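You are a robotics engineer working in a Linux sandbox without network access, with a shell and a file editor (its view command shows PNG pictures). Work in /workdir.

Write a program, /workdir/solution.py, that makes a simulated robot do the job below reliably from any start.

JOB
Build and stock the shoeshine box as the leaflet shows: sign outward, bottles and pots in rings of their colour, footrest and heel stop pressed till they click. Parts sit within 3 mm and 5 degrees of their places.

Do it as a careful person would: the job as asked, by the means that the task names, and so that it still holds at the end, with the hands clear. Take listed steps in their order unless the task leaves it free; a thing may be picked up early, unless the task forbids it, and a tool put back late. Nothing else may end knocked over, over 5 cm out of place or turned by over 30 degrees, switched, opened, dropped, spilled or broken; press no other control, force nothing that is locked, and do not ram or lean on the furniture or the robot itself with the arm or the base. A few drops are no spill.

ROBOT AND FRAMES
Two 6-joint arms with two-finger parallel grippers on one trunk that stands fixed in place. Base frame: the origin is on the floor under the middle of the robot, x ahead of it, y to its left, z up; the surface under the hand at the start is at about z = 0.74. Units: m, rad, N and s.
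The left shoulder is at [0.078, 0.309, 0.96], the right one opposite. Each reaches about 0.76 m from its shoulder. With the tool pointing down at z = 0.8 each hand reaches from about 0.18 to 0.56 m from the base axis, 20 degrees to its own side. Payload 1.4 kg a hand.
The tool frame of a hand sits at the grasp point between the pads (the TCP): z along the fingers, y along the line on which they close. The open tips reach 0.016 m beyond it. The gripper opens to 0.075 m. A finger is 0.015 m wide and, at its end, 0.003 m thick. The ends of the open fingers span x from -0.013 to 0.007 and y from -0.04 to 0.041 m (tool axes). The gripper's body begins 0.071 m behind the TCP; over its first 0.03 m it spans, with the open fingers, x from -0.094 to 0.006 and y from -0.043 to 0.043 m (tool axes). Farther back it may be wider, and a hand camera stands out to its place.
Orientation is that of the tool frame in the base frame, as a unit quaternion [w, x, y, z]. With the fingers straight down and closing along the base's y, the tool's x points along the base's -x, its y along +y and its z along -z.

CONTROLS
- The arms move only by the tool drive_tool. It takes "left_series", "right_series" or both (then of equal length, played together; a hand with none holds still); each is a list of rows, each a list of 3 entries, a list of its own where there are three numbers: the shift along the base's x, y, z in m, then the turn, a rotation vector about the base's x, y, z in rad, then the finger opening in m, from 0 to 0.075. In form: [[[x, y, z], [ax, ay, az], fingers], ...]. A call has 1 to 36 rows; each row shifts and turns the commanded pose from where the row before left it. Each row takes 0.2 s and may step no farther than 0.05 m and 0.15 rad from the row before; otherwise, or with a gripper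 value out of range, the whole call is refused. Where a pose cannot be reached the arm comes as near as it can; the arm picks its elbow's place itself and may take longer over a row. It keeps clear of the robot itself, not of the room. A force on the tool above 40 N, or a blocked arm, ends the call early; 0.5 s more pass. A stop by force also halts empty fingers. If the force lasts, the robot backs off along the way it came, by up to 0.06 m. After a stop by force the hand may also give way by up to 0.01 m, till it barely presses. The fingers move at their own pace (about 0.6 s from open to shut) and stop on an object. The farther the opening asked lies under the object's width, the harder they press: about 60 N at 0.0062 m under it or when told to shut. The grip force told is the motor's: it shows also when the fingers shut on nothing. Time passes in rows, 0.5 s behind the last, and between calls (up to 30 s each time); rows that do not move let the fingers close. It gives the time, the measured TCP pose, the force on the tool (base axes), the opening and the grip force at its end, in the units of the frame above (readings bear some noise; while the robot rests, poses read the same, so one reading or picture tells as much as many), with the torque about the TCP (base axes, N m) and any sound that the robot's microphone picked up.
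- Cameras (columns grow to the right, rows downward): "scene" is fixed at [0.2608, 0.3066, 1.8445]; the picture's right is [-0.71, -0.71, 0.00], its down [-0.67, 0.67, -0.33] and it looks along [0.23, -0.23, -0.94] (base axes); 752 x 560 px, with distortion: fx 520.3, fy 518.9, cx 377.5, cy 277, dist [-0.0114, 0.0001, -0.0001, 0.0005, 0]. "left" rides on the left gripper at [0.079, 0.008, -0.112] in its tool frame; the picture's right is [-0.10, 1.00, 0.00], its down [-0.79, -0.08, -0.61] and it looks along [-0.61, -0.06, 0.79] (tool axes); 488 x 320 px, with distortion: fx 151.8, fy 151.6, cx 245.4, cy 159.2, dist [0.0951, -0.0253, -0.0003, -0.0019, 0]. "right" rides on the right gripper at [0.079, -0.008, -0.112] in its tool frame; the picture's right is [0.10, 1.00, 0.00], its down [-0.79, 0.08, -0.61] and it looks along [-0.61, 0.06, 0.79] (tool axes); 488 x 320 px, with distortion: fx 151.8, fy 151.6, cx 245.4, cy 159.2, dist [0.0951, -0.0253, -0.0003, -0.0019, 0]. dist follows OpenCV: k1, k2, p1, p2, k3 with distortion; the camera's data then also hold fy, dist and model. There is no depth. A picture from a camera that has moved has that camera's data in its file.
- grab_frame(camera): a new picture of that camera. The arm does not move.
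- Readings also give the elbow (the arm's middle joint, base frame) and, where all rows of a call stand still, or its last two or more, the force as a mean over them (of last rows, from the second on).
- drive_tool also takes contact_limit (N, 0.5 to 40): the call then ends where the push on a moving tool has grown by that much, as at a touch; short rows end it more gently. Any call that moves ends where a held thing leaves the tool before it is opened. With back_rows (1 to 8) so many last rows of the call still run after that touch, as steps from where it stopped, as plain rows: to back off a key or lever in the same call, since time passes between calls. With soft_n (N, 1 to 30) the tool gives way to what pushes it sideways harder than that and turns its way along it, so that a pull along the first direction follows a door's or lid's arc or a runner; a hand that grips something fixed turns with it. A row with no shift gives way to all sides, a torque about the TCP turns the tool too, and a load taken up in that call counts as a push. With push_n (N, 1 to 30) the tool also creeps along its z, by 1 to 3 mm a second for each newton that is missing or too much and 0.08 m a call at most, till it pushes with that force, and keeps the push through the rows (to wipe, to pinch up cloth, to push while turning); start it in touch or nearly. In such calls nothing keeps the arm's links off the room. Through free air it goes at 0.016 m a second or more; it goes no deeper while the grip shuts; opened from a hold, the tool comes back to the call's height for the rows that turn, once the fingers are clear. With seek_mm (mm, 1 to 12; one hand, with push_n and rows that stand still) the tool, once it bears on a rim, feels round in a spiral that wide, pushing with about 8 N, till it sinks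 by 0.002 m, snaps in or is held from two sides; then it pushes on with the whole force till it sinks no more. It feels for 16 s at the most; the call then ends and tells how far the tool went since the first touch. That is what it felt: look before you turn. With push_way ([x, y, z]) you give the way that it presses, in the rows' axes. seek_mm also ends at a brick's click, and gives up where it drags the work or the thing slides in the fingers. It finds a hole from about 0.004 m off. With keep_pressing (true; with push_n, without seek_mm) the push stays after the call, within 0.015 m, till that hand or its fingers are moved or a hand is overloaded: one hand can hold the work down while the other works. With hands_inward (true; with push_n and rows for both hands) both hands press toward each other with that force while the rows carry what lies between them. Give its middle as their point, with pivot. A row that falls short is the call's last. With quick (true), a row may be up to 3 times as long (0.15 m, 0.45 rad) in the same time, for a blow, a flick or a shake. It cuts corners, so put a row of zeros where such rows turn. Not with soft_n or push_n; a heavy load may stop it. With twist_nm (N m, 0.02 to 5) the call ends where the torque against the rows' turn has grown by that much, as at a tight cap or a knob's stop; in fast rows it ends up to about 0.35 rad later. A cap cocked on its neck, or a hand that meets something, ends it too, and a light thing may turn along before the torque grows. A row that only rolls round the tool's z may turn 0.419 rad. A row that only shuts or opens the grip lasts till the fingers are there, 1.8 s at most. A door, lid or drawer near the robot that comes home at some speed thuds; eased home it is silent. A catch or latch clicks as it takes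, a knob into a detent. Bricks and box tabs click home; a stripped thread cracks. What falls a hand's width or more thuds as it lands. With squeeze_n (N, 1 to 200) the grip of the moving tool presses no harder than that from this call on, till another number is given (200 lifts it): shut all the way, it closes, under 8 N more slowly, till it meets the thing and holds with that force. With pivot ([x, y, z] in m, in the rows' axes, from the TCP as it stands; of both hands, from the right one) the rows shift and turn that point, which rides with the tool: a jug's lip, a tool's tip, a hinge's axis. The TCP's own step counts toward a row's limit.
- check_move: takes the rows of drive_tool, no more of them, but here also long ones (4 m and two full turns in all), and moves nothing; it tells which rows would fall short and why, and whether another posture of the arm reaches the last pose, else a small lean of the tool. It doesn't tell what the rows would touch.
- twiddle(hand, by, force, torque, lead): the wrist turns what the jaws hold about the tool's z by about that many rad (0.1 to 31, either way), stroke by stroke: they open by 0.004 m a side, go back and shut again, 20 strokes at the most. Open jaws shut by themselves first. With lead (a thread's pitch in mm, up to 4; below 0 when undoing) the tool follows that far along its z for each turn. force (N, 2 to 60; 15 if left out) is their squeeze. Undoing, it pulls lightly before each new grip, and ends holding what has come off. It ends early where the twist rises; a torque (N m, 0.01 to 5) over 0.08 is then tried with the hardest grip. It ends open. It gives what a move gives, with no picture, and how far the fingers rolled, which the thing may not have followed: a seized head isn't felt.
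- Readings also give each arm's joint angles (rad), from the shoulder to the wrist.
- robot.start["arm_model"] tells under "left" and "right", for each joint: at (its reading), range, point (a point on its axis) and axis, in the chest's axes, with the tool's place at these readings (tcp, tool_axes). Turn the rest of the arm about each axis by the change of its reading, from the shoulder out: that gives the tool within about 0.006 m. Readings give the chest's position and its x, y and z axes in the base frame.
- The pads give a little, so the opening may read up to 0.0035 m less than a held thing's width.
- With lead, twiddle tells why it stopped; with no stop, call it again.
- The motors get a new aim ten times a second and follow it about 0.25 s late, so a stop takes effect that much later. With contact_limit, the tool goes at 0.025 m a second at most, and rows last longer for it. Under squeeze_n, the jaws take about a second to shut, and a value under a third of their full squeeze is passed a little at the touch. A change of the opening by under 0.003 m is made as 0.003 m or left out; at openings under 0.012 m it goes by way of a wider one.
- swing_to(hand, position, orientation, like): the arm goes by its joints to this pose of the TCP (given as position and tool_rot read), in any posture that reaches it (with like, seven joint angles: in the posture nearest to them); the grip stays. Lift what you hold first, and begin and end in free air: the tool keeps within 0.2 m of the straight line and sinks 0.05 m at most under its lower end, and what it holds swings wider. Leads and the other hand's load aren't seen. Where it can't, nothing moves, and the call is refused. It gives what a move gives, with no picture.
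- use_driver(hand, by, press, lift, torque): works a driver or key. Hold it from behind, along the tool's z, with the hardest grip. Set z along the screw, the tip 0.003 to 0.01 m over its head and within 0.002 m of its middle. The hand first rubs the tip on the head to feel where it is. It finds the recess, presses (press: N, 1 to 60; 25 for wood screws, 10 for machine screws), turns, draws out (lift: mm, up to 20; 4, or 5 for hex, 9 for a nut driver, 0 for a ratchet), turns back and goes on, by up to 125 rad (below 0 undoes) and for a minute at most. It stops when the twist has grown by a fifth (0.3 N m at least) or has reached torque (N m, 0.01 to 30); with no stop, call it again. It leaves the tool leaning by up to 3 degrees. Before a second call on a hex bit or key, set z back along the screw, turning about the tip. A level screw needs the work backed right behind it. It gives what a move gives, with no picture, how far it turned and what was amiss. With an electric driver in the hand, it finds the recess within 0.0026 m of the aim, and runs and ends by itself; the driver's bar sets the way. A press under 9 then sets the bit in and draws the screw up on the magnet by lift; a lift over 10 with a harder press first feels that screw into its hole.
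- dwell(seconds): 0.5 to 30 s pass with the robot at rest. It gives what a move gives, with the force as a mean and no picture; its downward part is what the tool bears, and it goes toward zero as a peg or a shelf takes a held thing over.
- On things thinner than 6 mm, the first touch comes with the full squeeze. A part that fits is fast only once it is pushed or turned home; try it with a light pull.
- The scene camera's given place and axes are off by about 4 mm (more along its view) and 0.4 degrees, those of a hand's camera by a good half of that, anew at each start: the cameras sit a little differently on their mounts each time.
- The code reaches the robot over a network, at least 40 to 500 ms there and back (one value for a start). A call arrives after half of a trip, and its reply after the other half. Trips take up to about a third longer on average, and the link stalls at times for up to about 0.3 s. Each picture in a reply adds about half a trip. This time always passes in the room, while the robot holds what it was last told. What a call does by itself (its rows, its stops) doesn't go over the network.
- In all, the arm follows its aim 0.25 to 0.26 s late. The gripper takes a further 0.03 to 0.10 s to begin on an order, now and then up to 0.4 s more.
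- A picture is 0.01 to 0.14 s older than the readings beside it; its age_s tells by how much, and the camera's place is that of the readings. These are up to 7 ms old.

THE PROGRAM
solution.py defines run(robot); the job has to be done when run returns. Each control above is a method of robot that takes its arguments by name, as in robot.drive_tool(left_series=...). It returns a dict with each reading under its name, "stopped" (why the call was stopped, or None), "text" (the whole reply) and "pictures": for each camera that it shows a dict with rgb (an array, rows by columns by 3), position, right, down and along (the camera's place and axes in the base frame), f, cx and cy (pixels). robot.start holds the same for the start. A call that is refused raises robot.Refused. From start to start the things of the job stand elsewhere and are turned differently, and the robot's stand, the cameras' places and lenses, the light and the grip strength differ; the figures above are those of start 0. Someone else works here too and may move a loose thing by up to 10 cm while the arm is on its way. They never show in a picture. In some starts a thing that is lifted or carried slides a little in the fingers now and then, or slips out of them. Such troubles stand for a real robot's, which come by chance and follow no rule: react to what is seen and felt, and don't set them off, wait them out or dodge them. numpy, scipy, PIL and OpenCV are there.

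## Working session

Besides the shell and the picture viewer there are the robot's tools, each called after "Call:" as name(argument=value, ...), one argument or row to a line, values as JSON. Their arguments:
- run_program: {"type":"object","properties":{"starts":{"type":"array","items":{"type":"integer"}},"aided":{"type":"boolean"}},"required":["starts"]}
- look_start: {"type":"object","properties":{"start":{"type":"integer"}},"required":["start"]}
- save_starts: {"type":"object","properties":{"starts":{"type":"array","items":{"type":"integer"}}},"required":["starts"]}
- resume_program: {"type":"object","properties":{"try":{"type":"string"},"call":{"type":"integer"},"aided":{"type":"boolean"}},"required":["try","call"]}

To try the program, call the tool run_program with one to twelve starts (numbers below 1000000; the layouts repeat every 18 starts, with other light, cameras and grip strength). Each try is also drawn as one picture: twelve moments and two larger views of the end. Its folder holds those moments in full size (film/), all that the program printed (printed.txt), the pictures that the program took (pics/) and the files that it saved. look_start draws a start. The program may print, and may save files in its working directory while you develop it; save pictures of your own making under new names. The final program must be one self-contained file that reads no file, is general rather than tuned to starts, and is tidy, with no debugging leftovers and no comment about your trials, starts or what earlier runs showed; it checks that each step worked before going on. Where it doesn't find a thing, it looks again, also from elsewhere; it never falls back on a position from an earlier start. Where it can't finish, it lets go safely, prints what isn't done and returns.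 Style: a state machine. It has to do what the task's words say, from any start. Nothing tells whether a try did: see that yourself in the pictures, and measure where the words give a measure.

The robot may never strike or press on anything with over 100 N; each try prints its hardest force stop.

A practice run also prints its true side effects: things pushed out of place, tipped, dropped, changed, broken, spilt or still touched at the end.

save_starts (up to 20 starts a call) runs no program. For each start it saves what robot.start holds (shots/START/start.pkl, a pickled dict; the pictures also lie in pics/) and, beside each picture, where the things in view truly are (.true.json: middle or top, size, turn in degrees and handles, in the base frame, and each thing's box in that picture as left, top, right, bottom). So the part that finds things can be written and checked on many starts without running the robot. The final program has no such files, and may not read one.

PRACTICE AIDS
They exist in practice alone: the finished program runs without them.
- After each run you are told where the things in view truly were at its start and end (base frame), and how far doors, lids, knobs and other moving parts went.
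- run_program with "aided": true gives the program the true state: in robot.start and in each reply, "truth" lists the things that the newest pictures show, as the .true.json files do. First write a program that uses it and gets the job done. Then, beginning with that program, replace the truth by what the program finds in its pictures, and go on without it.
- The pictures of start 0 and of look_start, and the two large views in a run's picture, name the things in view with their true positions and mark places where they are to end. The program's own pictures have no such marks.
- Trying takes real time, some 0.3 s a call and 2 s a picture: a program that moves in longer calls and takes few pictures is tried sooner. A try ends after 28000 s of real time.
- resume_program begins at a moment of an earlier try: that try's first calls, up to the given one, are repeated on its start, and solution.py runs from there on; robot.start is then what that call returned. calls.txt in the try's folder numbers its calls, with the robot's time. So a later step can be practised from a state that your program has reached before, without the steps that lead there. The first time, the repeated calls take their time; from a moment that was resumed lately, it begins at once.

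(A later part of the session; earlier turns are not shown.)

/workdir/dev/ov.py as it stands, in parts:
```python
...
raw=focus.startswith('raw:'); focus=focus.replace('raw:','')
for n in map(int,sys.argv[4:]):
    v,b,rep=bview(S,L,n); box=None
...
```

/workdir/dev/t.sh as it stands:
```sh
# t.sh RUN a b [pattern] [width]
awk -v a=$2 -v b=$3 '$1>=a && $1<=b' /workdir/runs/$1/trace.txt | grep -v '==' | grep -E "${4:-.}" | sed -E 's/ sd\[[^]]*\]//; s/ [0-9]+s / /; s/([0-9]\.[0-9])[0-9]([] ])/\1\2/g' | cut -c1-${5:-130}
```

Call:
run_program(
  starts=[112,74,120,121,122,123,124,125,126,127],
)

```text
start 112: the program ran to its end; ended at 1413 s after 713 calls; force stops 0; side effects: none; picture: runs/044_start112/film.png
truly, at the start (base frame, m): box frame middle [0.495, 0.078, 0.811], turned -95.0 degrees; sign panel middle [0.505, 0.385, 0.765], turned -90.0 degrees; long panel middle [0.585, 0.385, 0.765], turned -90.0 degrees; end panel middle [0.545, 0.46, 0.765], turned -90.0 degrees; end panel middle [0.545, 0.31, 0.765], turned -90.0 degrees; brown dye bottle middle [0.338, -0.212, 0.787], turned 97.0 degrees; black dye bottle middle [0.322, -0.267, 0.787], turned -154.0 degrees; white dye bottle middle [0.281, -0.167, 0.787], turned 153.0 degrees; round dauber middle [0.584, -0.357, 0.788], turned -3.0 degrees; round dauber middle [0.387, -0.228, 0.788], turned -110.0 degrees; black cream pot middle [0.602, -0.201, 0.777], turned -130.0 degrees; red cream pot middle [0.503, -0.124, 0.777], turned 114.0 degrees; brown cream pot middle [0.53, -0.4, 0.777], turned 173.0 degrees; well deck middle [0.355, 0.385, 0.76], turned -90.0 degrees; buffing brush middle [0.418, -0.345, 0.755], turned -6.0 degrees; pillar middle [0.635, 0.244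, 0.775], turned -20.0 degrees
truly, at the end (base frame, m): box frame middle [0.496, 0.079, 0.811], turned -96.0 degrees; sign panel middle [0.426, 0.087, 0.773], turned -96.0 degrees; end panel middle [0.484, -0.038, 0.773], turned 174.0 degrees; end panel middle [0.508, 0.196, 0.773], turned 174.0 degrees; brown dye bottle middle [0.457, 0.165, 0.799], turned 138.0 degrees; black dye bottle middle [0.453, 0.119, 0.799], turned -102.0 degrees; white dye bottle middle [0.448, 0.074, 0.799], turned 180.0 degrees; round dauber middle [0.44, -0.007, 0.8], turned 72.0 degrees; round dauber middle [0.443, 0.029, 0.8], turned -113.0 degrees; black cream pot middle [0.545, 0.135, 0.789], turned -100.0 degrees; red cream pot middle [0.539, 0.075, 0.789], turned 140.0 degrees; brown cream pot middle [0.533, 0.013, 0.789], turned -164.0 degrees; well deck middle [0.496, 0.078, 0.798], turned -96.0 degrees; buffing brush middle [0.496, 0.078, 0.812], turned 85.0 degrees; pillar middle [0.505, 0.164, 0.837], turned 41.0 degrees; pillar middle [0.488, -0.006, 0.837], turned 79.0 degrees
The box is built and stocked.
calls 713 real 2023 cpu 237

start 74: the program ran to its end; ended at 1638 s after 860 calls; force stops 0; side effects: none; picture: runs/044_start74/film.png
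truly, at the start (base frame, m): box frame middle [0.456, 0.15, 0.811], turned -92.0 degrees; sign panel middle [0.505, 0.485, 0.765], turned -90.0 degrees; long panel middle [0.585, 0.485, 0.765], turned -90.0 degrees; end panel middle [0.545, 0.56, 0.765], turned -90.0 degrees; end panel middle [0.545, 0.41, 0.765], turned -90.0 degrees; brown dye bottle middle [0.253, -0.146, 0.787], turned 98.0 degrees; black dye bottle middle [0.484, -0.125, 0.787], turned -121.0 degrees; white dye bottle middle [0.315, -0.105, 0.787], turned 24.0 degrees; round dauber middle [0.281, -0.007, 0.788], turned -26.0 degrees; round dauber middle [0.377, -0.031, 0.788], turned 121.0 degrees; black cream pot middle [0.597, 0.298, 0.777], turned -81.0 degrees; red cream pot middle [0.415, -0.103, 0.777], turned 144.0 degrees; brown cream pot middle [0.637, -0.196, 0.777], turned 170.0 degrees; well deck middle [0.355, 0.485, 0.76], turned -90.0 degrees; buffing brush middle [0.289, -0.307, 0.755], turned 82.0 degrees; pillar middle [0.623, 0.16, 0.775], turned 55.0 degrees
truly, at the end (base frame, m): box frame middle [0.455, 0.15, 0.811], turned -92.0 degrees; sign panel middle [0.385, 0.153, 0.773], turned -92.0 degrees; end panel middle [0.451, 0.032, 0.773], turned 178.0 degrees; brown dye bottle middle [0.412, 0.234, 0.799], turned 132.0 degrees; black dye bottle middle [0.409, 0.187, 0.799], turned -85.0 degrees; white dye bottle middle [0.409, 0.141, 0.799], turned -2.0 degrees; round dauber middle [0.404, 0.06, 0.8], turned -38.0 degrees; round dauber middle [0.406, 0.098, 0.8], turned 138.0 degrees; black cream pot middle [0.501, 0.212, 0.789], turned -127.0 degrees; red cream pot middle [0.498, 0.149, 0.789], turned -174.0 degrees; brown cream pot middle [0.497, 0.086, 0.789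], turned 168.0 degrees; well deck middle [0.455, 0.15, 0.798], turned -92.0 degrees; buffing brush middle [0.454, 0.149, 0.812], turned 88.0 degrees; pillar middle [0.452, 0.065, 0.837], turned 95.0 degrees; pillar middle [0.458, 0.235, 0.837], turned -60.0 degrees; footrest middle [0.455, 0.148, 0.881], turned -92.0 degrees
The box is built and stocked.
calls 860 real 2401 cpu 298

start 120: the program ran to its end; ended at 1483 s after 771 calls; force stops 0; side effects: none; picture: runs/044_start120/film.png
truly, at the start (base frame, m): box frame middle [0.455, 0.028, 0.811], turned -88.0 degrees; sign panel middle [0.505, 0.335, 0.765], turned -90.0 degrees; long panel middle [0.585, 0.335, 0.765], turned -90.0 degrees; end panel middle [0.545, 0.41, 0.765], turned -90.0 degrees; end panel middle [0.545, 0.26, 0.765], turned -90.0 degrees; brown dye bottle middle [0.631, -0.172, 0.787], turned 123.0 degrees; black dye bottle middle [0.547, -0.217, 0.787], turned -68.0 degrees; white dye bottle middle [0.508, -0.455, 0.787], turned -131.0 degrees; round dauber middle [0.426, -0.236, 0.788], turned 48.0 degrees; round dauber middle [0.463, -0.157, 0.788], turned 117.0 degrees; black cream pot middle [0.428, -0.314, 0.777], turned 145.0 degrees; red cream pot middle [0.284, -0.266, 0.777], turned -106.0 degrees; brown cream pot middle [0.709, -0.33, 0.777], turned 157.0 degrees; well deck middle [0.355, 0.335, 0.76], turned -90.0 degrees; buffing brush middle [0.33, -0.378, 0.755], turned -29.0 degrees; pillar middle [0.614, 0.054, 0.775], turned 131.0 degrees
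truly, at the end (base frame, m): box frame middle [0.455, 0.028, 0.811], turned -88.0 degrees; sign panel middle [0.384, 0.026, 0.773], turned -88.0 degrees; end panel middle [0.458, -0.09, 0.773], turned -179.0 degrees; end panel middle [0.451, 0.146, 0.773], turned 2.0 degrees; brown dye bottle middle [0.406, 0.108, 0.799], turned 137.0 degrees; black dye bottle middle [0.406, 0.061, 0.799], turned -12.0 degrees; white dye bottle middle [0.408, 0.015, 0.799], turned -44.0 degrees; round dauber middle [0.408, -0.028, 0.8], turned 42.0 degrees; round dauber middle [0.409, -0.066, 0.8], turned -160.0 degrees; black cream pot middle [0.495, 0.09, 0.789], turned -127.0 degrees; red cream pot middle [0.498, 0.029, 0.789], turned -145.0 degrees; brown cream pot middle [0.499, -0.033, 0.789], turned 116.0 degrees; well deck middle [0.454, 0.027, 0.798], turned -88.0 degrees; buffing brush middle [0.454, 0.027, 0.812], turned 92.0 degrees; pillar middle [0.456, -0.057, 0.837], turned 130.0 degrees; pillar middle [0.452, 0.112, 0.837], turned 14.0 degrees
The box is built and stocked.
calls 771 real 2211 cpu 229

start 121: the program ran to its end; ended at 1332 s after 750 calls; force stops 0; side effects: none; picture: runs/044_start121/film.png
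truly, at the start (base frame, m): box frame middle [0.447, 0.016, 0.811], turned 89.0 degrees; sign panel middle [0.505, 0.335, 0.765], turned -90.0 degrees; long panel middle [0.585, 0.335, 0.765], turned -90.0 degrees; end panel middle [0.545, 0.41, 0.765], turned -90.0 degrees; end panel middle [0.545, 0.26, 0.765], turned -90.0 degrees; brown dye bottle middle [0.547, -0.266, 0.787], turned -89.0 degrees; black dye bottle middle [0.507, -0.16, 0.787], turned -57.0 degrees; white dye bottle middle [0.434, -0.31, 0.787], turned 112.0 degrees; round dauber middle [0.386, -0.158, 0.788], turned -81.0 degrees; round dauber middle [0.356, -0.327, 0.788], turned -80.0 degrees; black cream pot middle [0.59, -0.135, 0.777], turned -133.0 degrees; red cream pot middle [0.561, -0.395, 0.777], turned 177.0 degrees; brown cream pot middle [0.48, -0.247, 0.777], turned -33.0 degrees; well deck middle [0.355, 0.335, 0.76], turned -90.0 degrees; buffing brush middle [0.415, -0.458, 0.755], turned 60.0 degrees; pillar middle [0.361, -0.236, 0.775], turned -43.0 degrees
truly, at the end (base frame, m): box frame middle [0.447, 0.009, 0.811], turned 88.0 degrees; long panel middle [0.377, 0.012, 0.773], turned -92.0 degrees; end panel middle [0.444, -0.108, 0.773], turned -2.0 degrees; end panel middle [0.451, 0.128, 0.773], turned -2.0 degrees; brown dye bottle middle [0.49, -0.074, 0.799], turned -103.0 degrees; black dye bottle middle [0.492, -0.029, 0.799], turned -60.0 degrees; white dye bottle middle [0.493, 0.017, 0.799], turned 157.0 degrees; round dauber middle [0.495, 0.061, 0.8], turned -64.0 degrees; round dauber middle [0.495, 0.099, 0.8], turned 23.0 degrees; black cream pot middle [0.402, -0.053, 0.789], turned -153.0 degrees; red cream pot middle [0.402, 0.011, 0.789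], turned -123.0 degrees; brown cream pot middle [0.404, 0.071, 0.789], turned -33.0 degrees; well deck middle [0.447, 0.009, 0.798], turned 88.0 degrees; buffing brush middle [0.447, 0.007, 0.812], turned 89.0 degrees; pillar middle [0.445, -0.075, 0.837], turned -5.0 degrees; pillar middle [0.45, 0.095, 0.837], turned 124.0 degrees
The box is built and stocked.
calls 750 real 1974 cpu 233

start 122: the program ran to its end; ended at 1677 s after 757 calls; force stops 0; side effects: none; picture: runs/044_start122/film.png
truly, at the start (base frame, m): box frame middle [0.414, 0.027, 0.811], turned -100.0 degrees; sign panel middle [0.455, 0.335, 0.765], turned -90.0 degrees; long panel middle [0.535, 0.335, 0.765], turned -90.0 degrees; end panel middle [0.495, 0.41, 0.765], turned -90.0 degrees; end panel middle [0.495, 0.26, 0.765], turned -90.0 degrees; brown dye bottle middle [0.366, -0.224, 0.787], turned -170.0 degrees; black dye bottle middle [0.209, -0.318, 0.787], turned 180.0 degrees; white dye bottle middle [0.584, -0.176, 0.787], turned 28.0 degrees; round dauber middle [0.475, -0.19, 0.788], turned -168.0 degrees; round dauber middle [0.42, -0.187, 0.788], turned 49.0 degrees; black cream pot middle [0.565, 0.099, 0.777], turned -102.0 degrees; red cream pot middle [0.376, -0.32, 0.777], turned -166.0 degrees; brown cream pot middle [0.455, -0.363, 0.777], turned 70.0 degrees; well deck middle [0.305, 0.335, 0.76], turned -90.0 degrees; buffing brush middle [0.244, -0.154, 0.755], turned -132.0 degrees; pillar middle [0.556, -0.395, 0.775], turned -81.0 degrees
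truly, at the end (base frame, m): box frame middle [0.415, 0.027, 0.811], turned -101.0 degrees; sign panel middle [0.346, 0.041, 0.773], turned -101.0 degrees; end panel middle [0.394, -0.089, 0.773], turned -11.0 degrees; brown dye bottle middle [0.385, 0.116, 0.799], turned 163.0 degrees; black dye bottle middle [0.375, 0.07, 0.799], turned -160.0 degrees; white dye bottle middle [0.367, 0.026, 0.799], turned 102.0 degrees; round dauber middle [0.352, -0.057, 0.8], turned -91.0 degrees; round dauber middle [0.358, -0.019, 0.8], turned 119.0 degrees; black cream pot middle [0.469, 0.081, 0.789], turned -109.0 degrees; red cream pot middle [0.458, 0.02, 0.789], turned -132.0 degrees; brown cream pot middle [0.445, -0.041, 0.789], turned -43.0 degrees; well deck middle [0.414, 0.027, 0.798], turned -101.0 degrees; buffing brush middle [0.413, 0.026, 0.812], turned -99.0 degrees; pillar middle [0.399, -0.057, 0.837], turned 22.0 degrees; pillar middle [0.43, 0.111, 0.837], turned -25.0 degrees; footrest middle [0.414, 0.026, 0.881], turned -100.0 degrees
The box is built and stocked.
calls 757 real 2287 cpu 248

start 123: the program ran to its end; ended at 1590 s after 873 calls; force stops 0; side effects: none; picture: runs/044_start123/film.png
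truly, at the start (base frame, m): box frame middle [0.554, 0.016, 0.811], turned 86.0 degrees; sign panel middle [0.505, 0.335, 0.765], turned -90.0 degrees; long panel middle [0.585, 0.335, 0.765], turned -90.0 degrees; end panel middle [0.545, 0.41, 0.765], turned -90.0 degrees; end panel middle [0.545, 0.26, 0.765], turned -90.0 degrees; brown dye bottle middle [0.299, -0.418, 0.787], turned 17.0 degrees; black dye bottle middle [0.257, -0.153, 0.787], turned 31.0 degrees; white dye bottle middle [0.428, -0.353, 0.787], turned -83.0 degrees; round dauber middle [0.394, -0.175, 0.788], turned -26.0 degrees; round dauber middle [0.224, 0.044, 0.788], turned -127.0 degrees; black cream pot middle [0.446, -0.46, 0.777], turned 47.0 degrees; red cream pot middle [0.672, -0.247, 0.777], turned -87.0 degrees; brown cream pot middle [0.3, -0.062, 0.777], turned 120.0 degrees; well deck middle [0.355, 0.335, 0.76], turned -90.0 degrees; buffing brush middle [0.344, -0.325, 0.755], turned -20.0 degrees; pillar middle [0.489, -0.157, 0.775], turned 177.0 degrees
truly, at the end (base frame, m): box frame middle [0.517, 0.014, 0.811], turned 94.0 degrees; long panel middle [0.447, 0.01, 0.773], turned 94.0 degrees; end panel middle [0.525, -0.103, 0.773], turned -176.0 degrees; end panel middle [0.509, 0.132, 0.773], turned 3.0 degrees; brown dye bottle middle [0.568, -0.066, 0.799], turned 38.0 degrees; black dye bottle middle [0.565, -0.019, 0.799], turned -14.0 degrees; white dye bottle middle [0.563, 0.027, 0.799], turned -48.0 degrees; round dauber middle [0.559, 0.072, 0.8], turned -54.0 degrees; round dauber middle [0.557, 0.109, 0.8], turned -120.0 degrees; black cream pot middle [0.477, -0.051, 0.789], turned 42.0 degrees; red cream pot middle [0.473, 0.011, 0.789],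 turned -66.0 degrees; brown cream pot middle [0.469, 0.073, 0.789], turned -133.0 degrees; well deck middle [0.518, 0.014, 0.798], turned 94.0 degrees; buffing brush middle [0.518, 0.014, 0.812], turned 92.0 degrees; pillar middle [0.511, 0.099, 0.837], turned -159.0 degrees; pillar middle [0.523, -0.071, 0.837], turned -157.0 degrees
The box is built and stocked.
calls 873 real 2337 cpu 290

start 124: the program ran to its end; ended at 1822 s after 1039 calls; force stops 0; side effects: none; picture: runs/044_start124/film.png
truly, at the start (base frame, m): box frame middle [0.423, -0.02, 0.811], turned 99.0 degrees; sign panel middle [0.455, 0.285, 0.765], turned -90.0 degrees; long panel middle [0.535, 0.285, 0.765], turned -90.0 degrees; end panel middle [0.495, 0.36, 0.765], turned -90.0 degrees; end panel middle [0.495, 0.21, 0.765], turned -90.0 degrees; brown dye bottle middle [0.267, -0.269, 0.787], turned -2.0 degrees; black dye bottle middle [0.275, -0.366, 0.787], turned -32.0 degrees; white dye bottle middle [0.572, -0.273, 0.787], turned -37.0 degrees; round dauber middle [0.439, -0.32, 0.788], turned -106.0 degrees; round dauber middle [0.667, -0.386, 0.788], turned 156.0 degrees; black cream pot middle [0.388, -0.266, 0.777], turned 7.0 degrees; red cream pot middle [0.422, -0.485, 0.777], turned 64.0 degrees; brown cream pot middle [0.413, -0.405, 0.777], turned -6.0 degrees; well deck middle [0.305, 0.285, 0.76], turned -90.0 degrees; buffing brush middle [0.342, -0.359, 0.755], turned -92.0 degrees; pillar middle [0.453, -0.22, 0.775], turned 177.0 degrees
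truly, at the end (base frame, m): box frame middle [0.423, -0.019, 0.811], turned 99.0 degrees; long panel middle [0.353, -0.03, 0.773], turned -81.0 degrees; end panel middle [0.404, 0.098, 0.773], turned -171.0 degrees; end panel middle [0.441, -0.135, 0.773], turned -171.0 degrees; brown dye bottle middle [0.48, -0.093, 0.799], turned 10.0 degrees; black dye bottle middle [0.474, -0.047, 0.799], turned 43.0 degrees; white dye bottle middle [0.466, -0.002, 0.799], turned 40.0 degrees; round dauber middle [0.458, 0.04, 0.8], turned -69.0 degrees; round dauber middle [0.452, 0.078, 0.8], turned -92.0 degrees; black cream pot middle [0.388, -0.086, 0.789], turned 157.0 degrees; red cream pot middle [0.378, -0.027, 0.789], turned 87.0 degrees; brown cream pot middle [0.369, 0.034, 0.789], turned 34.0 degrees; well deck middle [0.422, -0.019, 0.798], turned 99.0 degrees; buffing brush middle [0.422, -0.02, 0.812], turned 100.0 degrees; pillar middle [0.436, -0.103, 0.837], turned -163.0 degrees; pillar middle [0.409, 0.065, 0.837], turned 150.0 degrees
The box is built and stocked.
calls 1039 real 2852 cpu 331

start 125: the program ran to its end; ended at 1251 s after 685 calls; force stops 0; side effects: none; picture: runs/044_start125/film.png
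truly, at the start (base frame, m): box frame middle [0.39, 0.105, 0.811], turned -94.0 degrees; sign panel middle [0.455, 0.435, 0.765], turned -90.0 degrees; long panel middle [0.535, 0.435, 0.765], turned -90.0 degrees; end panel middle [0.495, 0.51, 0.765], turned -90.0 degrees; end panel middle [0.495, 0.36, 0.765], turned -90.0 degrees; brown dye bottle middle [0.303, -0.07, 0.787], turned 20.0 degrees; black dye bottle middle [0.529, -0.132, 0.787], turned -167.0 degrees; white dye bottle middle [0.293, -0.13, 0.787], turned 27.0 degrees; round dauber middle [0.531, 0.069, 0.788], turned 143.0 degrees; round dauber middle [0.362, -0.202, 0.788], turned -18.0 degrees; black cream pot middle [0.612, -0.143, 0.777], turned -87.0 degrees; red cream pot middle [0.557, 0.174, 0.777], turned 69.0 degrees; brown cream pot middle [0.299, -0.216, 0.777], turned -42.0 degrees; well deck middle [0.305, 0.435, 0.76], turned -90.0 degrees; buffing brush middle [0.421, -0.288, 0.755], turned 0.0 degrees; pillar middle [0.424, -0.369, 0.775], turned -145.0 degrees
truly, at the end (base frame, m): box frame middle [0.39, 0.105, 0.811], turned -94.0 degrees; sign panel middle [0.32, 0.11, 0.773], turned -94.0 degrees; end panel middle [0.381, -0.012, 0.773], turned 176.0 degrees; end panel middle [0.398, 0.223, 0.773], turned 176.0 degrees; brown dye bottle middle [0.347, 0.19, 0.799], turned 64.0 degrees; black dye bottle middle [0.345, 0.145, 0.799], turned -145.0 degrees; white dye bottle middle [0.342, 0.099, 0.799], turned 0.0 degrees; round dauber middle [0.336, 0.017, 0.8], turned 91.0 degrees; round dauber middle [0.339, 0.055, 0.8], turned 40.0 degrees; black cream pot middle [0.436, 0.165, 0.789], turned -19.0 degrees; red cream pot middle [0.432, 0.103, 0.789], turned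 51.0 degrees; brown cream pot middle [0.428, 0.041, 0.789], turned -17.0 degrees; well deck middle [0.389, 0.106, 0.798], turned -94.0 degrees; buffing brush middle [0.389, 0.104, 0.812], turned 86.0 degrees; pillar middle [0.384, 0.02, 0.837], turned -86.0 degrees; pillar middle [0.395, 0.191, 0.837], turned 136.0 degrees
The box is built and stocked.
calls 685 real 1891 cpu 213

start 126: the program ran to its end; ended at 1447 s after 739 calls; force stops 0; side effects: none; picture: runs/044_start126/film.png
truly, at the start (base frame, m): box frame middle [0.447, 0.077, 0.811], turned -91.0 degrees; sign panel middle [0.505, 0.385, 0.765], turned -90.0 degrees; long panel middle [0.585, 0.385, 0.765], turned -90.0 degrees; end panel middle [0.545, 0.46, 0.765], turned -90.0 degrees; end panel middle [0.545, 0.31, 0.765], turned -90.0 degrees; brown dye bottle middle [0.271, -0.144, 0.787], turned 157.0 degrees; black dye bottle middle [0.331, -0.167, 0.787], turned -107.0 degrees; white dye bottle middle [0.302, -0.08, 0.787], turned -134.0 degrees; round dauber middle [0.652, -0.294, 0.788], turned -134.0 degrees; round dauber middle [0.704, -0.097, 0.788], turned -81.0 degrees; black cream pot middle [0.392, -0.232, 0.777], turned -29.0 degrees; red cream pot middle [0.473, -0.27, 0.777], turned 34.0 degrees; brown cream pot middle [0.537, -0.399, 0.777], turned 5.0 degrees; well deck middle [0.355, 0.385, 0.76], turned -90.0 degrees; buffing brush middle [0.293, -0.266, 0.755], turned -131.0 degrees; pillar middle [0.594, -0.008, 0.775], turned -72.0 degrees
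truly, at the end (base frame, m): box frame middle [0.447, 0.077, 0.811], turned -91.0 degrees; sign panel middle [0.377, 0.079, 0.773], turned -91.0 degrees; end panel middle [0.445, -0.04, 0.773], turned 179.0 degrees; end panel middle [0.449, 0.196, 0.773], turned 179.0 degrees; brown dye bottle middle [0.402, 0.161, 0.799], turned -130.0 degrees; black dye bottle middle [0.402, 0.114, 0.799], turned -78.0 degrees; white dye bottle middle [0.4, 0.068, 0.799], turned -149.0 degrees; round dauber middle [0.399, 0.023, 0.8], turned -106.0 degrees; round dauber middle [0.398, -0.015, 0.8], turned -89.0 degrees; black cream pot middle [0.491, 0.139, 0.789], turned 94.0 degrees; red cream pot middle [0.491, 0.077, 0.789], turned 63.0 degrees; brown cream pot middle [0.49, 0.015, 0.789], turned 31.0 degrees; well deck middle [0.446, 0.077, 0.798], turned -91.0 degrees; buffing brush middle [0.445, 0.077, 0.812], turned -91.0 degrees; pillar middle [0.446, -0.008, 0.837], turned -68.0 degrees; pillar middle [0.448, 0.162, 0.837], turned -115.0 degrees
The box is built and stocked.
calls 739 real 2054 cpu 212

start 127: the program ran to its end; ended at 1435 s after 688 calls; force stops 0; side effects: none; picture: runs/044_start127/film.png
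truly, at the start (base frame, m): box frame middle [0.393, 0.065, 0.811], turned -89.0 degrees; sign panel middle [0.455, 0.385, 0.765], turned -90.0 degrees; long panel middle [0.535, 0.385, 0.765], turned -90.0 degrees; end panel middle [0.495, 0.46, 0.765], turned -90.0 degrees; end panel middle [0.495, 0.31, 0.765], turned -90.0 degrees; brown dye bottle middle [0.282, -0.4, 0.787], turned -58.0 degrees; black dye bottle middle [0.36, -0.351, 0.787], turned 110.0 degrees; white dye bottle middle [0.285, -0.22, 0.787], turned 39.0 degrees; round dauber middle [0.553, -0.026, 0.788], turned 133.0 degrees; round dauber middle [0.512, -0.112, 0.788], turned 156.0 degrees; black cream pot middle [0.543, 0.086, 0.777], turned 22.0 degrees; red cream pot middle [0.49, -0.194, 0.777], turned 101.0 degrees; brown cream pot middle [0.406, -0.164, 0.777], turned -91.0 degrees; well deck middle [0.305, 0.385, 0.76], turned -90.0 degrees; buffing brush middle [0.517, -0.375, 0.755], turned 171.0 degrees; pillar middle [0.34, -0.293, 0.775], turned -98.0 degrees
truly, at the end (base frame, m): box frame middle [0.392, 0.064, 0.811], turned -88.0 degrees; sign panel middle [0.322, 0.063, 0.773], turned -89.0 degrees; end panel middle [0.396, -0.053, 0.773], turned -178.0 degrees; end panel middle [0.389, 0.183, 0.773], turned -179.0 degrees; brown dye bottle middle [0.343, 0.143, 0.799], turned -45.0 degrees; black dye bottle middle [0.344, 0.098, 0.799], turned -137.0 degrees; white dye bottle middle [0.346, 0.052, 0.799], turned 117.0 degrees; round dauber middle [0.348, -0.029, 0.8], turned -167.0 degrees; round dauber middle [0.347, 0.007, 0.8], turned -153.0 degrees; black cream pot middle [0.434, 0.127, 0.789], turned 43.0 degrees; red cream pot middle [0.434, 0.065, 0.789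], turned 126.0 degrees; brown cream pot middle [0.437, 0.003, 0.789], turned -43.0 degrees; well deck middle [0.392, 0.064, 0.798], turned -88.0 degrees; buffing brush middle [0.392, 0.064, 0.812], turned -87.0 degrees; pillar middle [0.39, 0.149, 0.837], turned -100.0 degrees; pillar middle [0.394, -0.021, 0.837], turned -49.0 degrees
The box is built and stocked.
calls 688 real 2099 cpu 235
```

```bash
cd /workdir/dev && export OMP_NUM_THREADS=1 OPENBLAS_NUM_THREADS=1
for r in ../runs/044_*; do echo "$(basename $r): $(grep -cE 'mishap' $r/trace.txt) mishaps; $(grep -E 'mishap|thud|pop|gone|stopped' $r/trace.txt | cut -c1-90 | tr '\n' ';') snaps $(grep -c snap $r/trace.txt); $(grep -E '== (SET_ASIDE|BACK_OUT|FIND)' $r/trace.txt | cut -d' ' -f4- | sort | uniq -c | tr -s ' ' | tr '\n' ';')"; done; cat endv.py; cat fin.py; python endv.py 044
```

```text
044_start112: 0 mishaps;  snaps 2;  1 FIND end panel 1;
044_start120: 9 mishaps; 350 691s mishap the brown pot is far off its way;560 1087s mishap the right arm fell short;566 1098s mishap the right arm fell short;572 1108s mishap the right arm fell short;578 1119s mishap the right arm fell short;584 1129s mishap the right arm fell short;590 1140s mishap the right arm fell short;596 1150s mishap the right arm fell short;602 1161s mishap the right arm fell short; snaps 2;  1 BACK_OUT deck; 1 BACK_OUT footrest; 1 FIND brush;
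044_start121: 0 mishaps;  snaps 2;  1 BACK_OUT sign panel;
044_start122: 2 mishaps; 305 706s    text stopped in row 8 (right hand): the held thing left the tool; the commande;305 706s mishap stopped in row 8 (right hand): the held thing left the tool; the commanded;658 1444s    text stopped in row 9 (left hand): the held thing left the tool; the commande;658 1444s mishap stopped in row 9 (left hand): the held thing left the tool; the commanded; snaps 2;  1 BACK_OUT brown pot; 1 FIND brown pot; 1 FIND footrest;
044_start123: 1 mishaps; 422 811s    text stopped in row 9 (left hand): the held thing left the tool; the commanded;422 811s mishap stopped in row 9 (left hand): the held thing left the tool; the commanded ; snaps 2;  1 BACK_OUT footrest; 2 BACK_OUT pillar 2; 1 FIND black bottle;
044_start124: 0 mishaps;  snaps 2;  25 BACK_OUT heel stop; 1 FIND red pot; 2 SET_ASIDE heel stop;
044_start125: 0 mishaps;  snaps 2;  1 BACK_OUT footrest;
044_start126: 0 mishaps;  snaps 2;  4 BACK_OUT heel stop;
044_start127: 1 mishaps; 631 1304s mishap the right arm fell short; snaps 2; 
044_start74: 1 mishaps; 248 484s mishap the left arm fell short; snaps 2;  5 BACK_OUT end panel 2; 1 BACK_OUT heel stop; 1 SET_ASIDE end panel 2;
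# the last two pictures of each try, cropped round the box
import cv2,numpy as np,glob,sys,re
ims=[]
for r in sorted(glob.glob(f'/workdir/runs/{sys.argv[1]}_*')):
    fs=sorted(glob.glob(r+'/pics/*.png'),key=lambda f:int(f.split('/')[-1].split('_')[0]))[-2:]
    for f in fs:
        im=cv2.imread(f)[::-1,::-1].copy(); g=im.astype(float)+10
        red=cv2.GaussianBlur(((g[...,2]/g[...,1]>2.0)&(g[...,0]/g[...,1]>.8)).astype(np.float32),(0,0),6)
        y,x=np.unravel_index(red.argmax(),red.shape) if red.max()>.1 else (200,244)
        x,y=int(np.clip(x,125,488-125)),int(np.clip(y,100,220))
        c=im[y-100:y+100,x-125:x+125].copy(); cv2.putText(c,r.split('start')[-1],(3,14),0,0.5,(0,255,255),1); ims.append(c)
ims+=[ims[0]*0]*(-len(ims)%6)
cv2.imwrite('/workdir/v/a.png',np.vstack([np.hstack(ims[i:i+6]) for i in range(0,len(ims),6)]))
# last true pose of each part against its seat (aided runs); prints those over 1.9 mm or 2 degrees
from u import *; import sol as S, glob
for run in [r.split('/')[-1] for a in sys.argv[1:] for r in sorted(glob.glob(f'/workdir/runs/{a}_*'))]:
    L=rlog(run); T=[e.get('truth',[]) for n,kw,e in L if n=='grab_frame']; K=S.catalogue() if 'K' not in dir() else K; res={}
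    for i,tr in enumerate(T):
        f=[t for t in tr if t['name']=='box frame']
        if not f: continue
        F=tpose(S,f[0]); P=[t['centre'] for t in tr if t['name']=='pillar' and t['centre'][2]>.83 and np.linalg.norm(np.subtract(t['centre'],f[0]['centre']))<.095]
        for st in S.STEPS:
            G=F@st.seat; m=G[:3,3]+(0,0,K[st.name].shape.corners[:,2].max()/2)+G[:3,0]*.0015*(st.name=='footrest')
            for t in tr:
                if st.name.startswith(tname(t)) and np.linalg.norm(t['centre']-m)<.017:
                    per=360/K[st.name].folds; y=(t['yaw']-f[0]['yaw']-st.yaw+per/2)%per-per/2 if per>20 else 0
                    res[st.name]=(np.round((t['centre']-m)*1e3,1),t['tilt'],y,len(T)-i)
    print(run,len(res),'; '.join('%s %s t%d y%d'%(n,d.tolist(),t,y)+(' old%d'%a)*(a>12) for n,(d,t,y,a) in res.items() if np.linalg.norm(d)>2.3 or t>2 or abs(y)>2))
```

View /workdir/v/a.png

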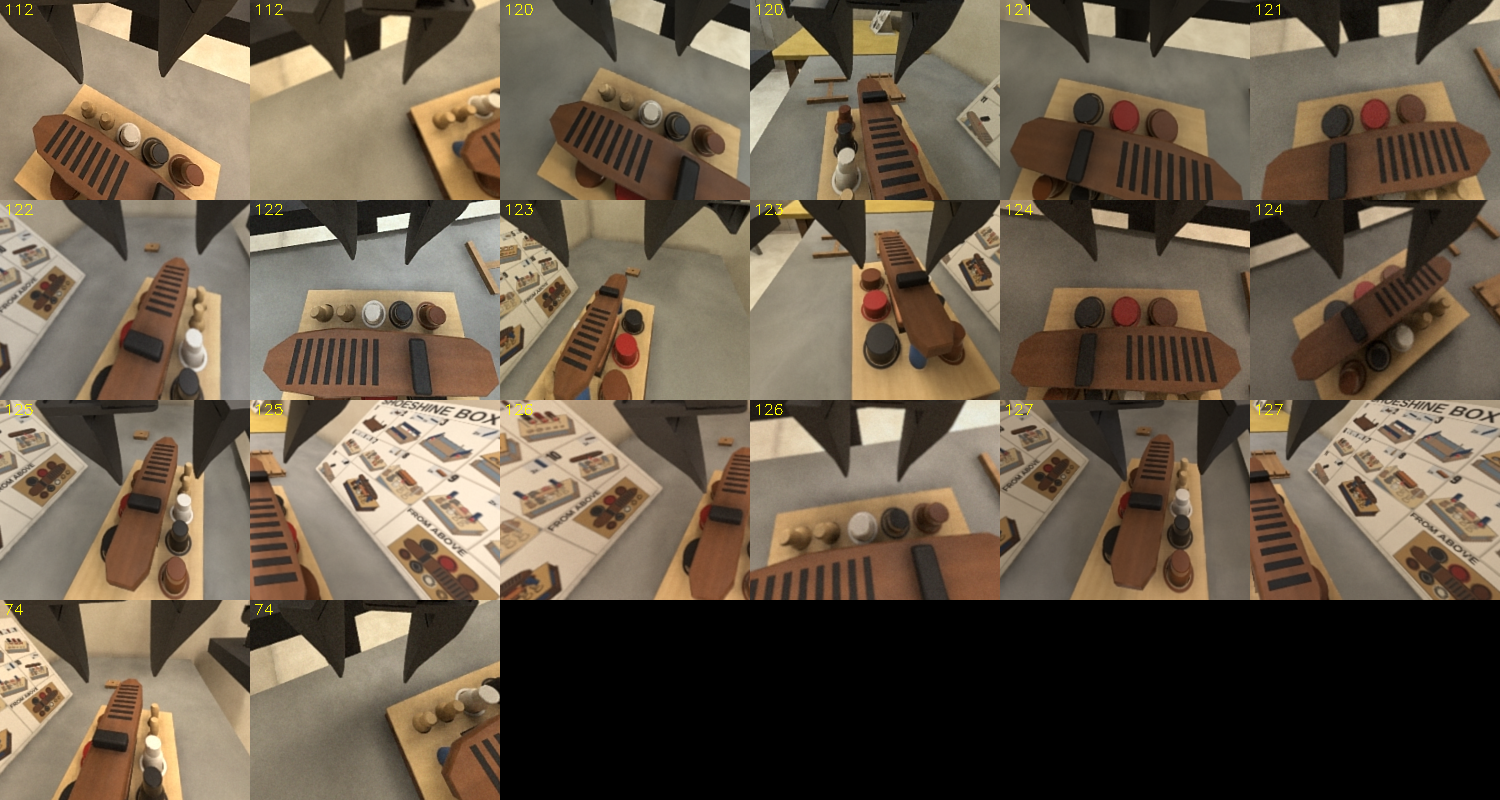

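```bash
cd /workdir/dev && grep -E "hop.*heel|watch.*heel|entered|SET_ASIDE" ../runs/044_start124/trace.txt | awk '$1>560' | sed -E 's/ sd\[[^]]*\]//; s/ [0-9]+s / /' | cut -c1-90 | tr '\n' ';'; echo; echo; ./t.sh 044_start120 545 612 . 150
```

```text
565 entered 7.60 fit 0.91;591 entered 7.26 fit 0.95;629 entered 6.68 fit 0.90;642 hop right True 6.92 heel stop [-10.2 0.0 26.5] -50.00;652 watch left heel stop [-0.45 0.16 0.43 -1.42 -0.72 -0.52] 1.77;672 entered -0.23 fit 0.77;681 entered -6.33 fit 0.65;690 entered -3.93 fit 0.83;702 entered -5.29 fit 0.68;711 entered -4.80 fit 0.76;720 entered -1.08 fit 0.66;732 entered -5.15 fit 0.71;741 entered -1.54 fit 0.81;750 entered -0.16 fit 0.77;750 == SET_ASIDE heel stop;761 hop right True 1.86 heel stop [-9.4 0.0 27.4] -45.00;777 watch left heel stop [-0.6 0.0 0.6 -1.6 -0.4 -0.2] 1.83;785 entered 1.95 fit 0.58;797 entered 0.34 fit 0.72;815 entered 0.20 fit 0.73;824 entered -0.18 fit 0.69;833 entered -0.01 fit 0.84;842 entered -0.60 fit 0.78;854 entered -0.54 fit 0.63;866 entered -0.06 fit 0.80;875 entered -0.48 fit 0.71;875 == SET_ASIDE heel stop;886 hop right True 1.95 heel stop [-8.5 0.0 28.2] -40.00;896 watch left heel stop [-0.45 0.16 0.44 -1.43 -0.72 -0.51] 1.83;916 entered 1.43 fit 0.68;925 entered 0.09 fit 0.70;940 entered 0.63 fit 0.81;949 entered -0.07 fit 0.79;964 entered 0.01 fit 0.69;973 entered 1.83 fit 0.70;985 entered 0.14 fit 0.75;997 entered 6.37 fit 0.72;1013 hop left True 0.81 heel stop [6.6 -0.0 32.0] 30.00;

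547 seated -0.7 fit 0.47
551 check [1.0 1.3 0.2] [0.4 -0.1 0.0] fit 0.82
551 hop right True 2.8 brush [17.7 -0.0 30.5] 20.00
555    view right brush 0.00/0.00/1.00
556    view right brush 0.00/0.00/1.00
556 found brush [1.1] [0.2 -0.4 0.7] 1.00
556 hop right True 3.2 brush [29.4 -0.0 30.9] 10.00
560    text right hand out of reach, approached as far as the arm can: row 7 (row 7: the arm would meet the robot's body; short by 0.004 m and 0.0 rad
560 mishap the right arm fell short
561 hop right True 3.2 brush [29.4 -0.0 30.9] 10.00
566    text right hand out of reach, approached as far as the arm can: row 7 (row 7: the arm would meet the robot's body; short by 0.003 m and 0.0 rad
566 mishap the right arm fell short
567 hop right True 4.2 brush [29.4 -0.0 30.9] 10.00
572    text right hand out of reach, approached as far as the arm can: row 7 (row 7: the arm would meet the robot's body; short by 0.003 m and 0.0 rad
572 mishap the right arm fell short
573 hop right True 4.2 brush [29.4 -0.0 30.9] 10.00
578    text right hand out of reach, approached as far as the arm can: row 7 (row 7: the arm would meet the robot's body; short by 0.004 m and 0.0 rad
578 mishap the right arm fell short
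579 hop right True 5.2 brush [29.4 -0.0 30.9] 10.00
584    text right hand out of reach, approached as far as the arm can: row 7 (row 7: the arm would meet the robot's body; short by 0.004 m and 0.0 rad
584 mishap the right arm fell short
585 hop right True 5.2 brush [29.4 -0.0 30.9] 10.00
590    text right hand out of reach, approached as far as the arm can: row 7 (row 7: the arm would meet the robot's body; short by 0.004 m and 0.0 rad
590 mishap the right arm fell short
591 hop right True 6.2 brush [29.4 -0.0 30.9] 10.00
596    text right hand out of reach, approached as far as the arm can: row 7 (row 7: the arm would meet the robot's body; short by 0.004 m and 0.0 rad
596 mishap the right arm fell short
597 hop right True 6.2 brush [29.4 -0.0 30.9] 10.00
602    text right hand out of reach, approached as far as the arm can: row 7 (row 7: the arm would meet the robot's body; short by 0.004 m and 0.0 rad
602 mishap the right arm fell short
603 hop right True 6.9 brush [-25.3 -0.0 30.5] 20.00
609 grasp off [1.7 -0.4 -0.1] [-0.1 -0.5 0.2]
610 gap 30.1 31.00
611 carry cost 4.89
```

```bash
cd /workdir/dev && export OMP_NUM_THREADS=1 OPENBLAS_NUM_THREADS=1 && sed -n 50,64p ../src/55_kinds.py; grep -n "shunned" ../src/70_planner.py; ./t.sh 044_start124 642 702 . 110; python ov.py 044_start124 3 "heel stop" 649 652 654 668 669 671 672 680 681 820 821 823 824 832 833
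```

```text
def frame_kind():
    """The frame is only ever slid over the table, by one of its posts."""
    return Kind(frame_shape(), 2, 0.0, [grasp for x in (-118, 118) for grasp in
                                        pinches((x, -70, 42), 24, range(-20, 31, 10), (0, 180))])


def heel_stop_kind():
    """Held by its ends it can be stood up; held by its back and its pin it can be shifted."""
    grasps = (pinches((0, 0, PIN_LENGTH + 8), 40, range(-140, 141, 5), pad=13.3)
              + pinches((0, 0, 12), 24, range(40, 141, 10), (0, 180), 1.5, 13.3,
                        rot(90 * DEG * EX)))
    return Kind(heel_stop_shape(), 2, 0.1, grasps, [(0, 90, 0), (0, 180, 0)])


194:def plan_hop(world, thing, goal, shunned=0, coming=()):
198:    taking = takes.min(axis=(0, 2)) + shunned
642    view right brown pot 0.60/0.12/0.66
642 check [0.4 -0.2 -0.7] [-0.0 -0.0 0.0] fit 0.93
642 hop right True 6.9 heel stop [-10.2 0.0 26.5] -50.00
648 grasp off [0.5 -0.9 0.8] [-0.2 -0.0 0.1]
649 gap 38.2 40.00
649 carry cost 1.57
652 watch left heel stop [-0.4 0.1 0.4 -1.4 -0.7 -0.5] 1.77
654 align [1.0 3.0 -7.0] [5.2 0.2 -0.1] 9.5 fit 0.75
657    view right heel stop moved 0.91/0.75/0.99
657 align [1.0 3.2 -0.4] [14.7 1.6 0.6] 19.4 fit 0.91
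660 align [2.9 -0.2 -3.3] [0.0 -0.3 -0.0] 6.4 fit 0.76
663 align [2.7 -0.2 -3.7] [0.1 -0.8 0.0] 6.3 fit 0.72
666    view right heel stop moved 0.86/0.75/0.99
666 align [2.9 -3.0 -5.6] [-12.1 -3.3 -0.2] 18.3 fit 0.86
672 entered -0.2 fit 0.77
675 align [0.7 4.1 -0.8] [3.2 -0.7 0.4] 8.6 fit 0.87
678 align [-0.3 0.4 0.6] [0.0 0.1 0.3] 1.2 fit 0.72
681 entered -6.3 fit 0.65
684 align [-0.2 -1.2 -6.7] [-2.5 -1.0 0.6] 5.0 fit 0.89
687 align [0.1 0.0 0.1] [-0.3 -0.0 0.1] 0.5 fit 0.75
690 entered -3.9 fit 0.83
693 align [-0.8 2.7 -5.8] [0.0 -0.3 0.4] 5.8 fit 0.75
696 align [0.6 0.7 0.5] [0.1 -0.5 0.2] 1.7 fit 0.71
699 align [0.7 0.2 -0.0] [-0.3 -0.2 0.1] 1.4 fit 0.72
702 entered -5.2 fit 0.68Traceback (most recent call last):
  File "/workdir/dev/ov.py", line 6, in <module>
    v,b,rep=bview(S,L,n); box=None
            ~~~~~^^^^^^^
  File "/workdir/dev/u.py", line 92, in bview
    kw,rep=[(e[1],e[2]) for e in L if e[0]=='grab_frame' and e[2]['n']==n][0]
           ~~~~~~~~~~~~~~~~~~~~~~~~~~~~~~~~~~~~~~~~~~~~~~~~~~~~~~~~~~~~~~~^^^
IndexError: list index out of range
```

View /workdir/v/ov.png

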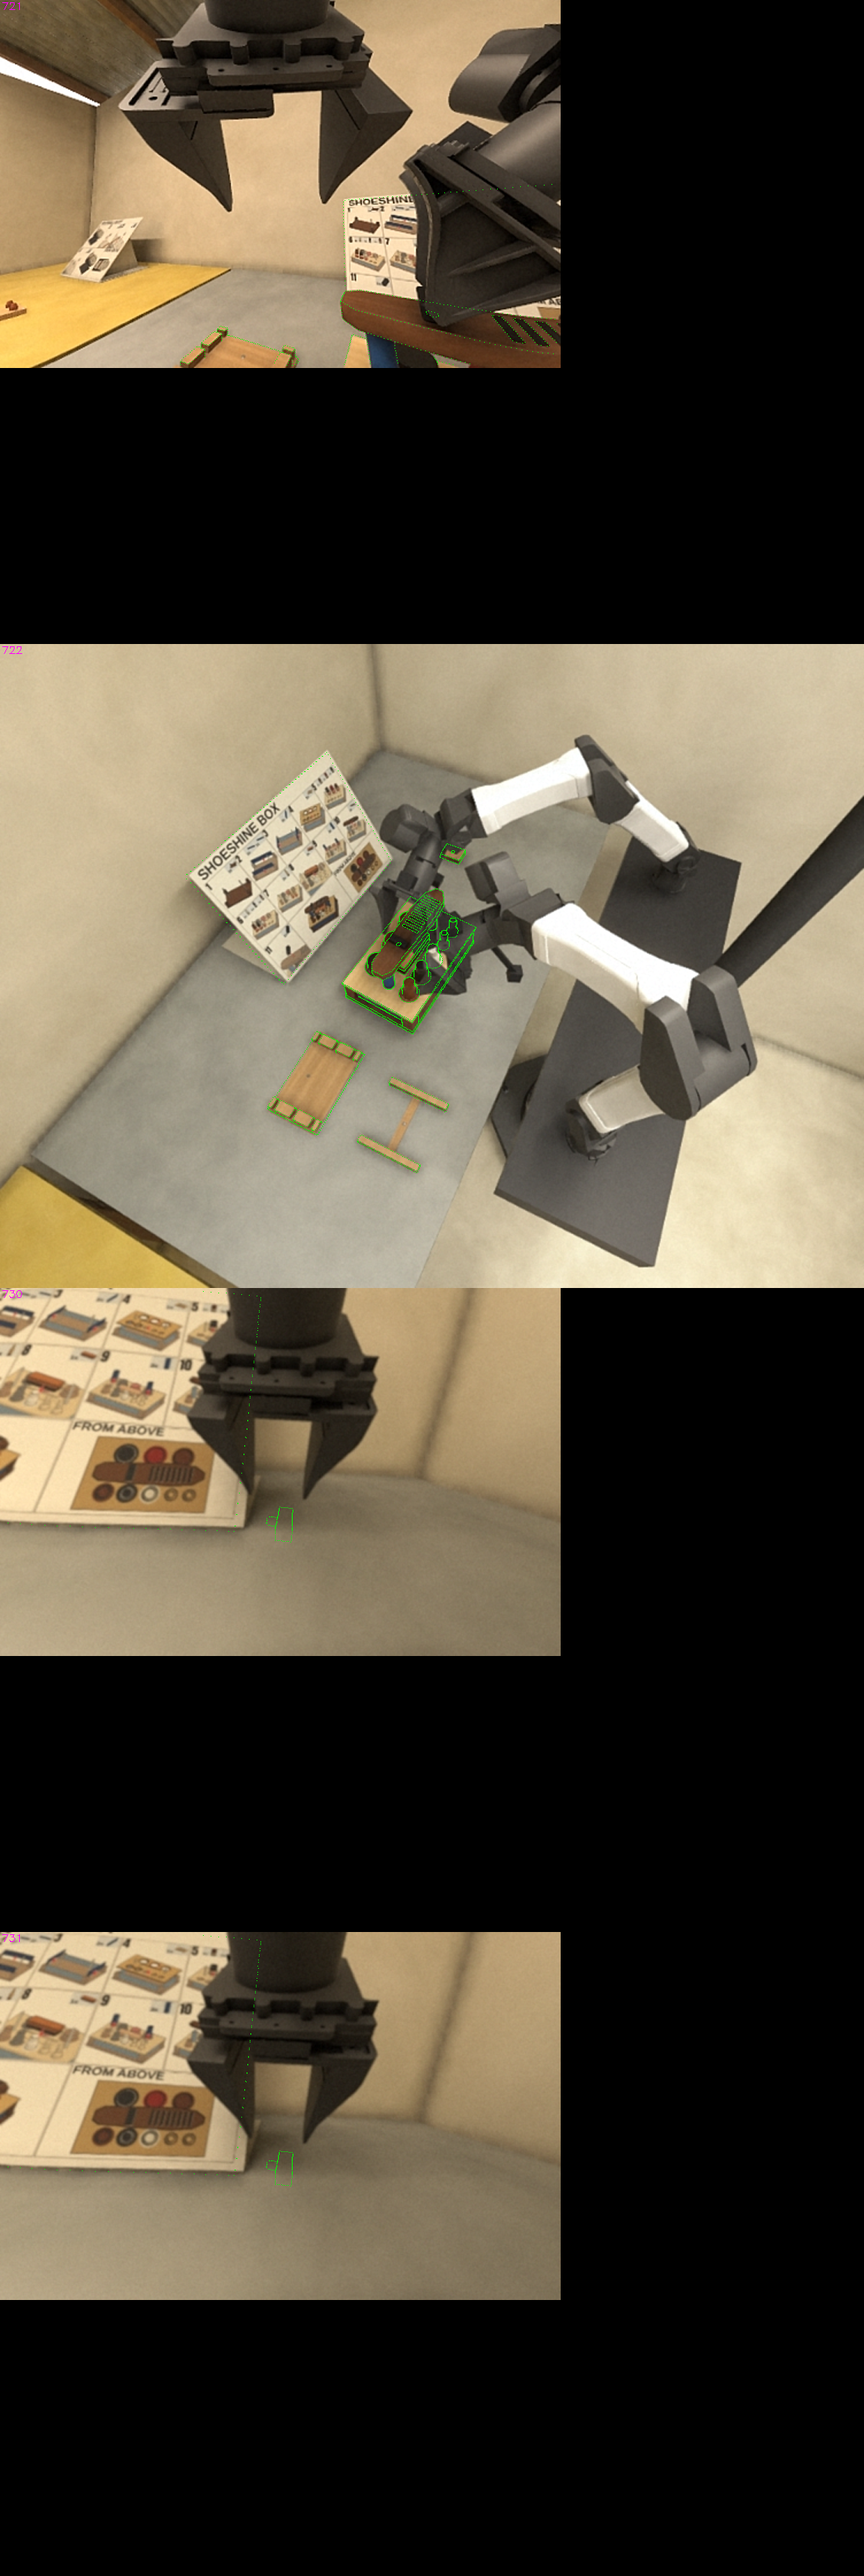

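```bash
cd /workdir/dev && export OMP_NUM_THREADS=1 OPENBLAS_NUM_THREADS=1 && rm ../v/ov.png; sed -i 's/^for n in map(int,sys.argv\[4:\]):/for n in [n for n in map(int,sys.argv[4:]) if any(e[0]=="grab_frame" and e[2]["n"]==n for e in L)]:/' ov.py; python ov.py 044_start124 3 "heel stop" 648 650 651 652 654 656 657 659 660 665 666 671 672 680 681 820 821 823 824
```

```text
(828, 1330, 3)
```

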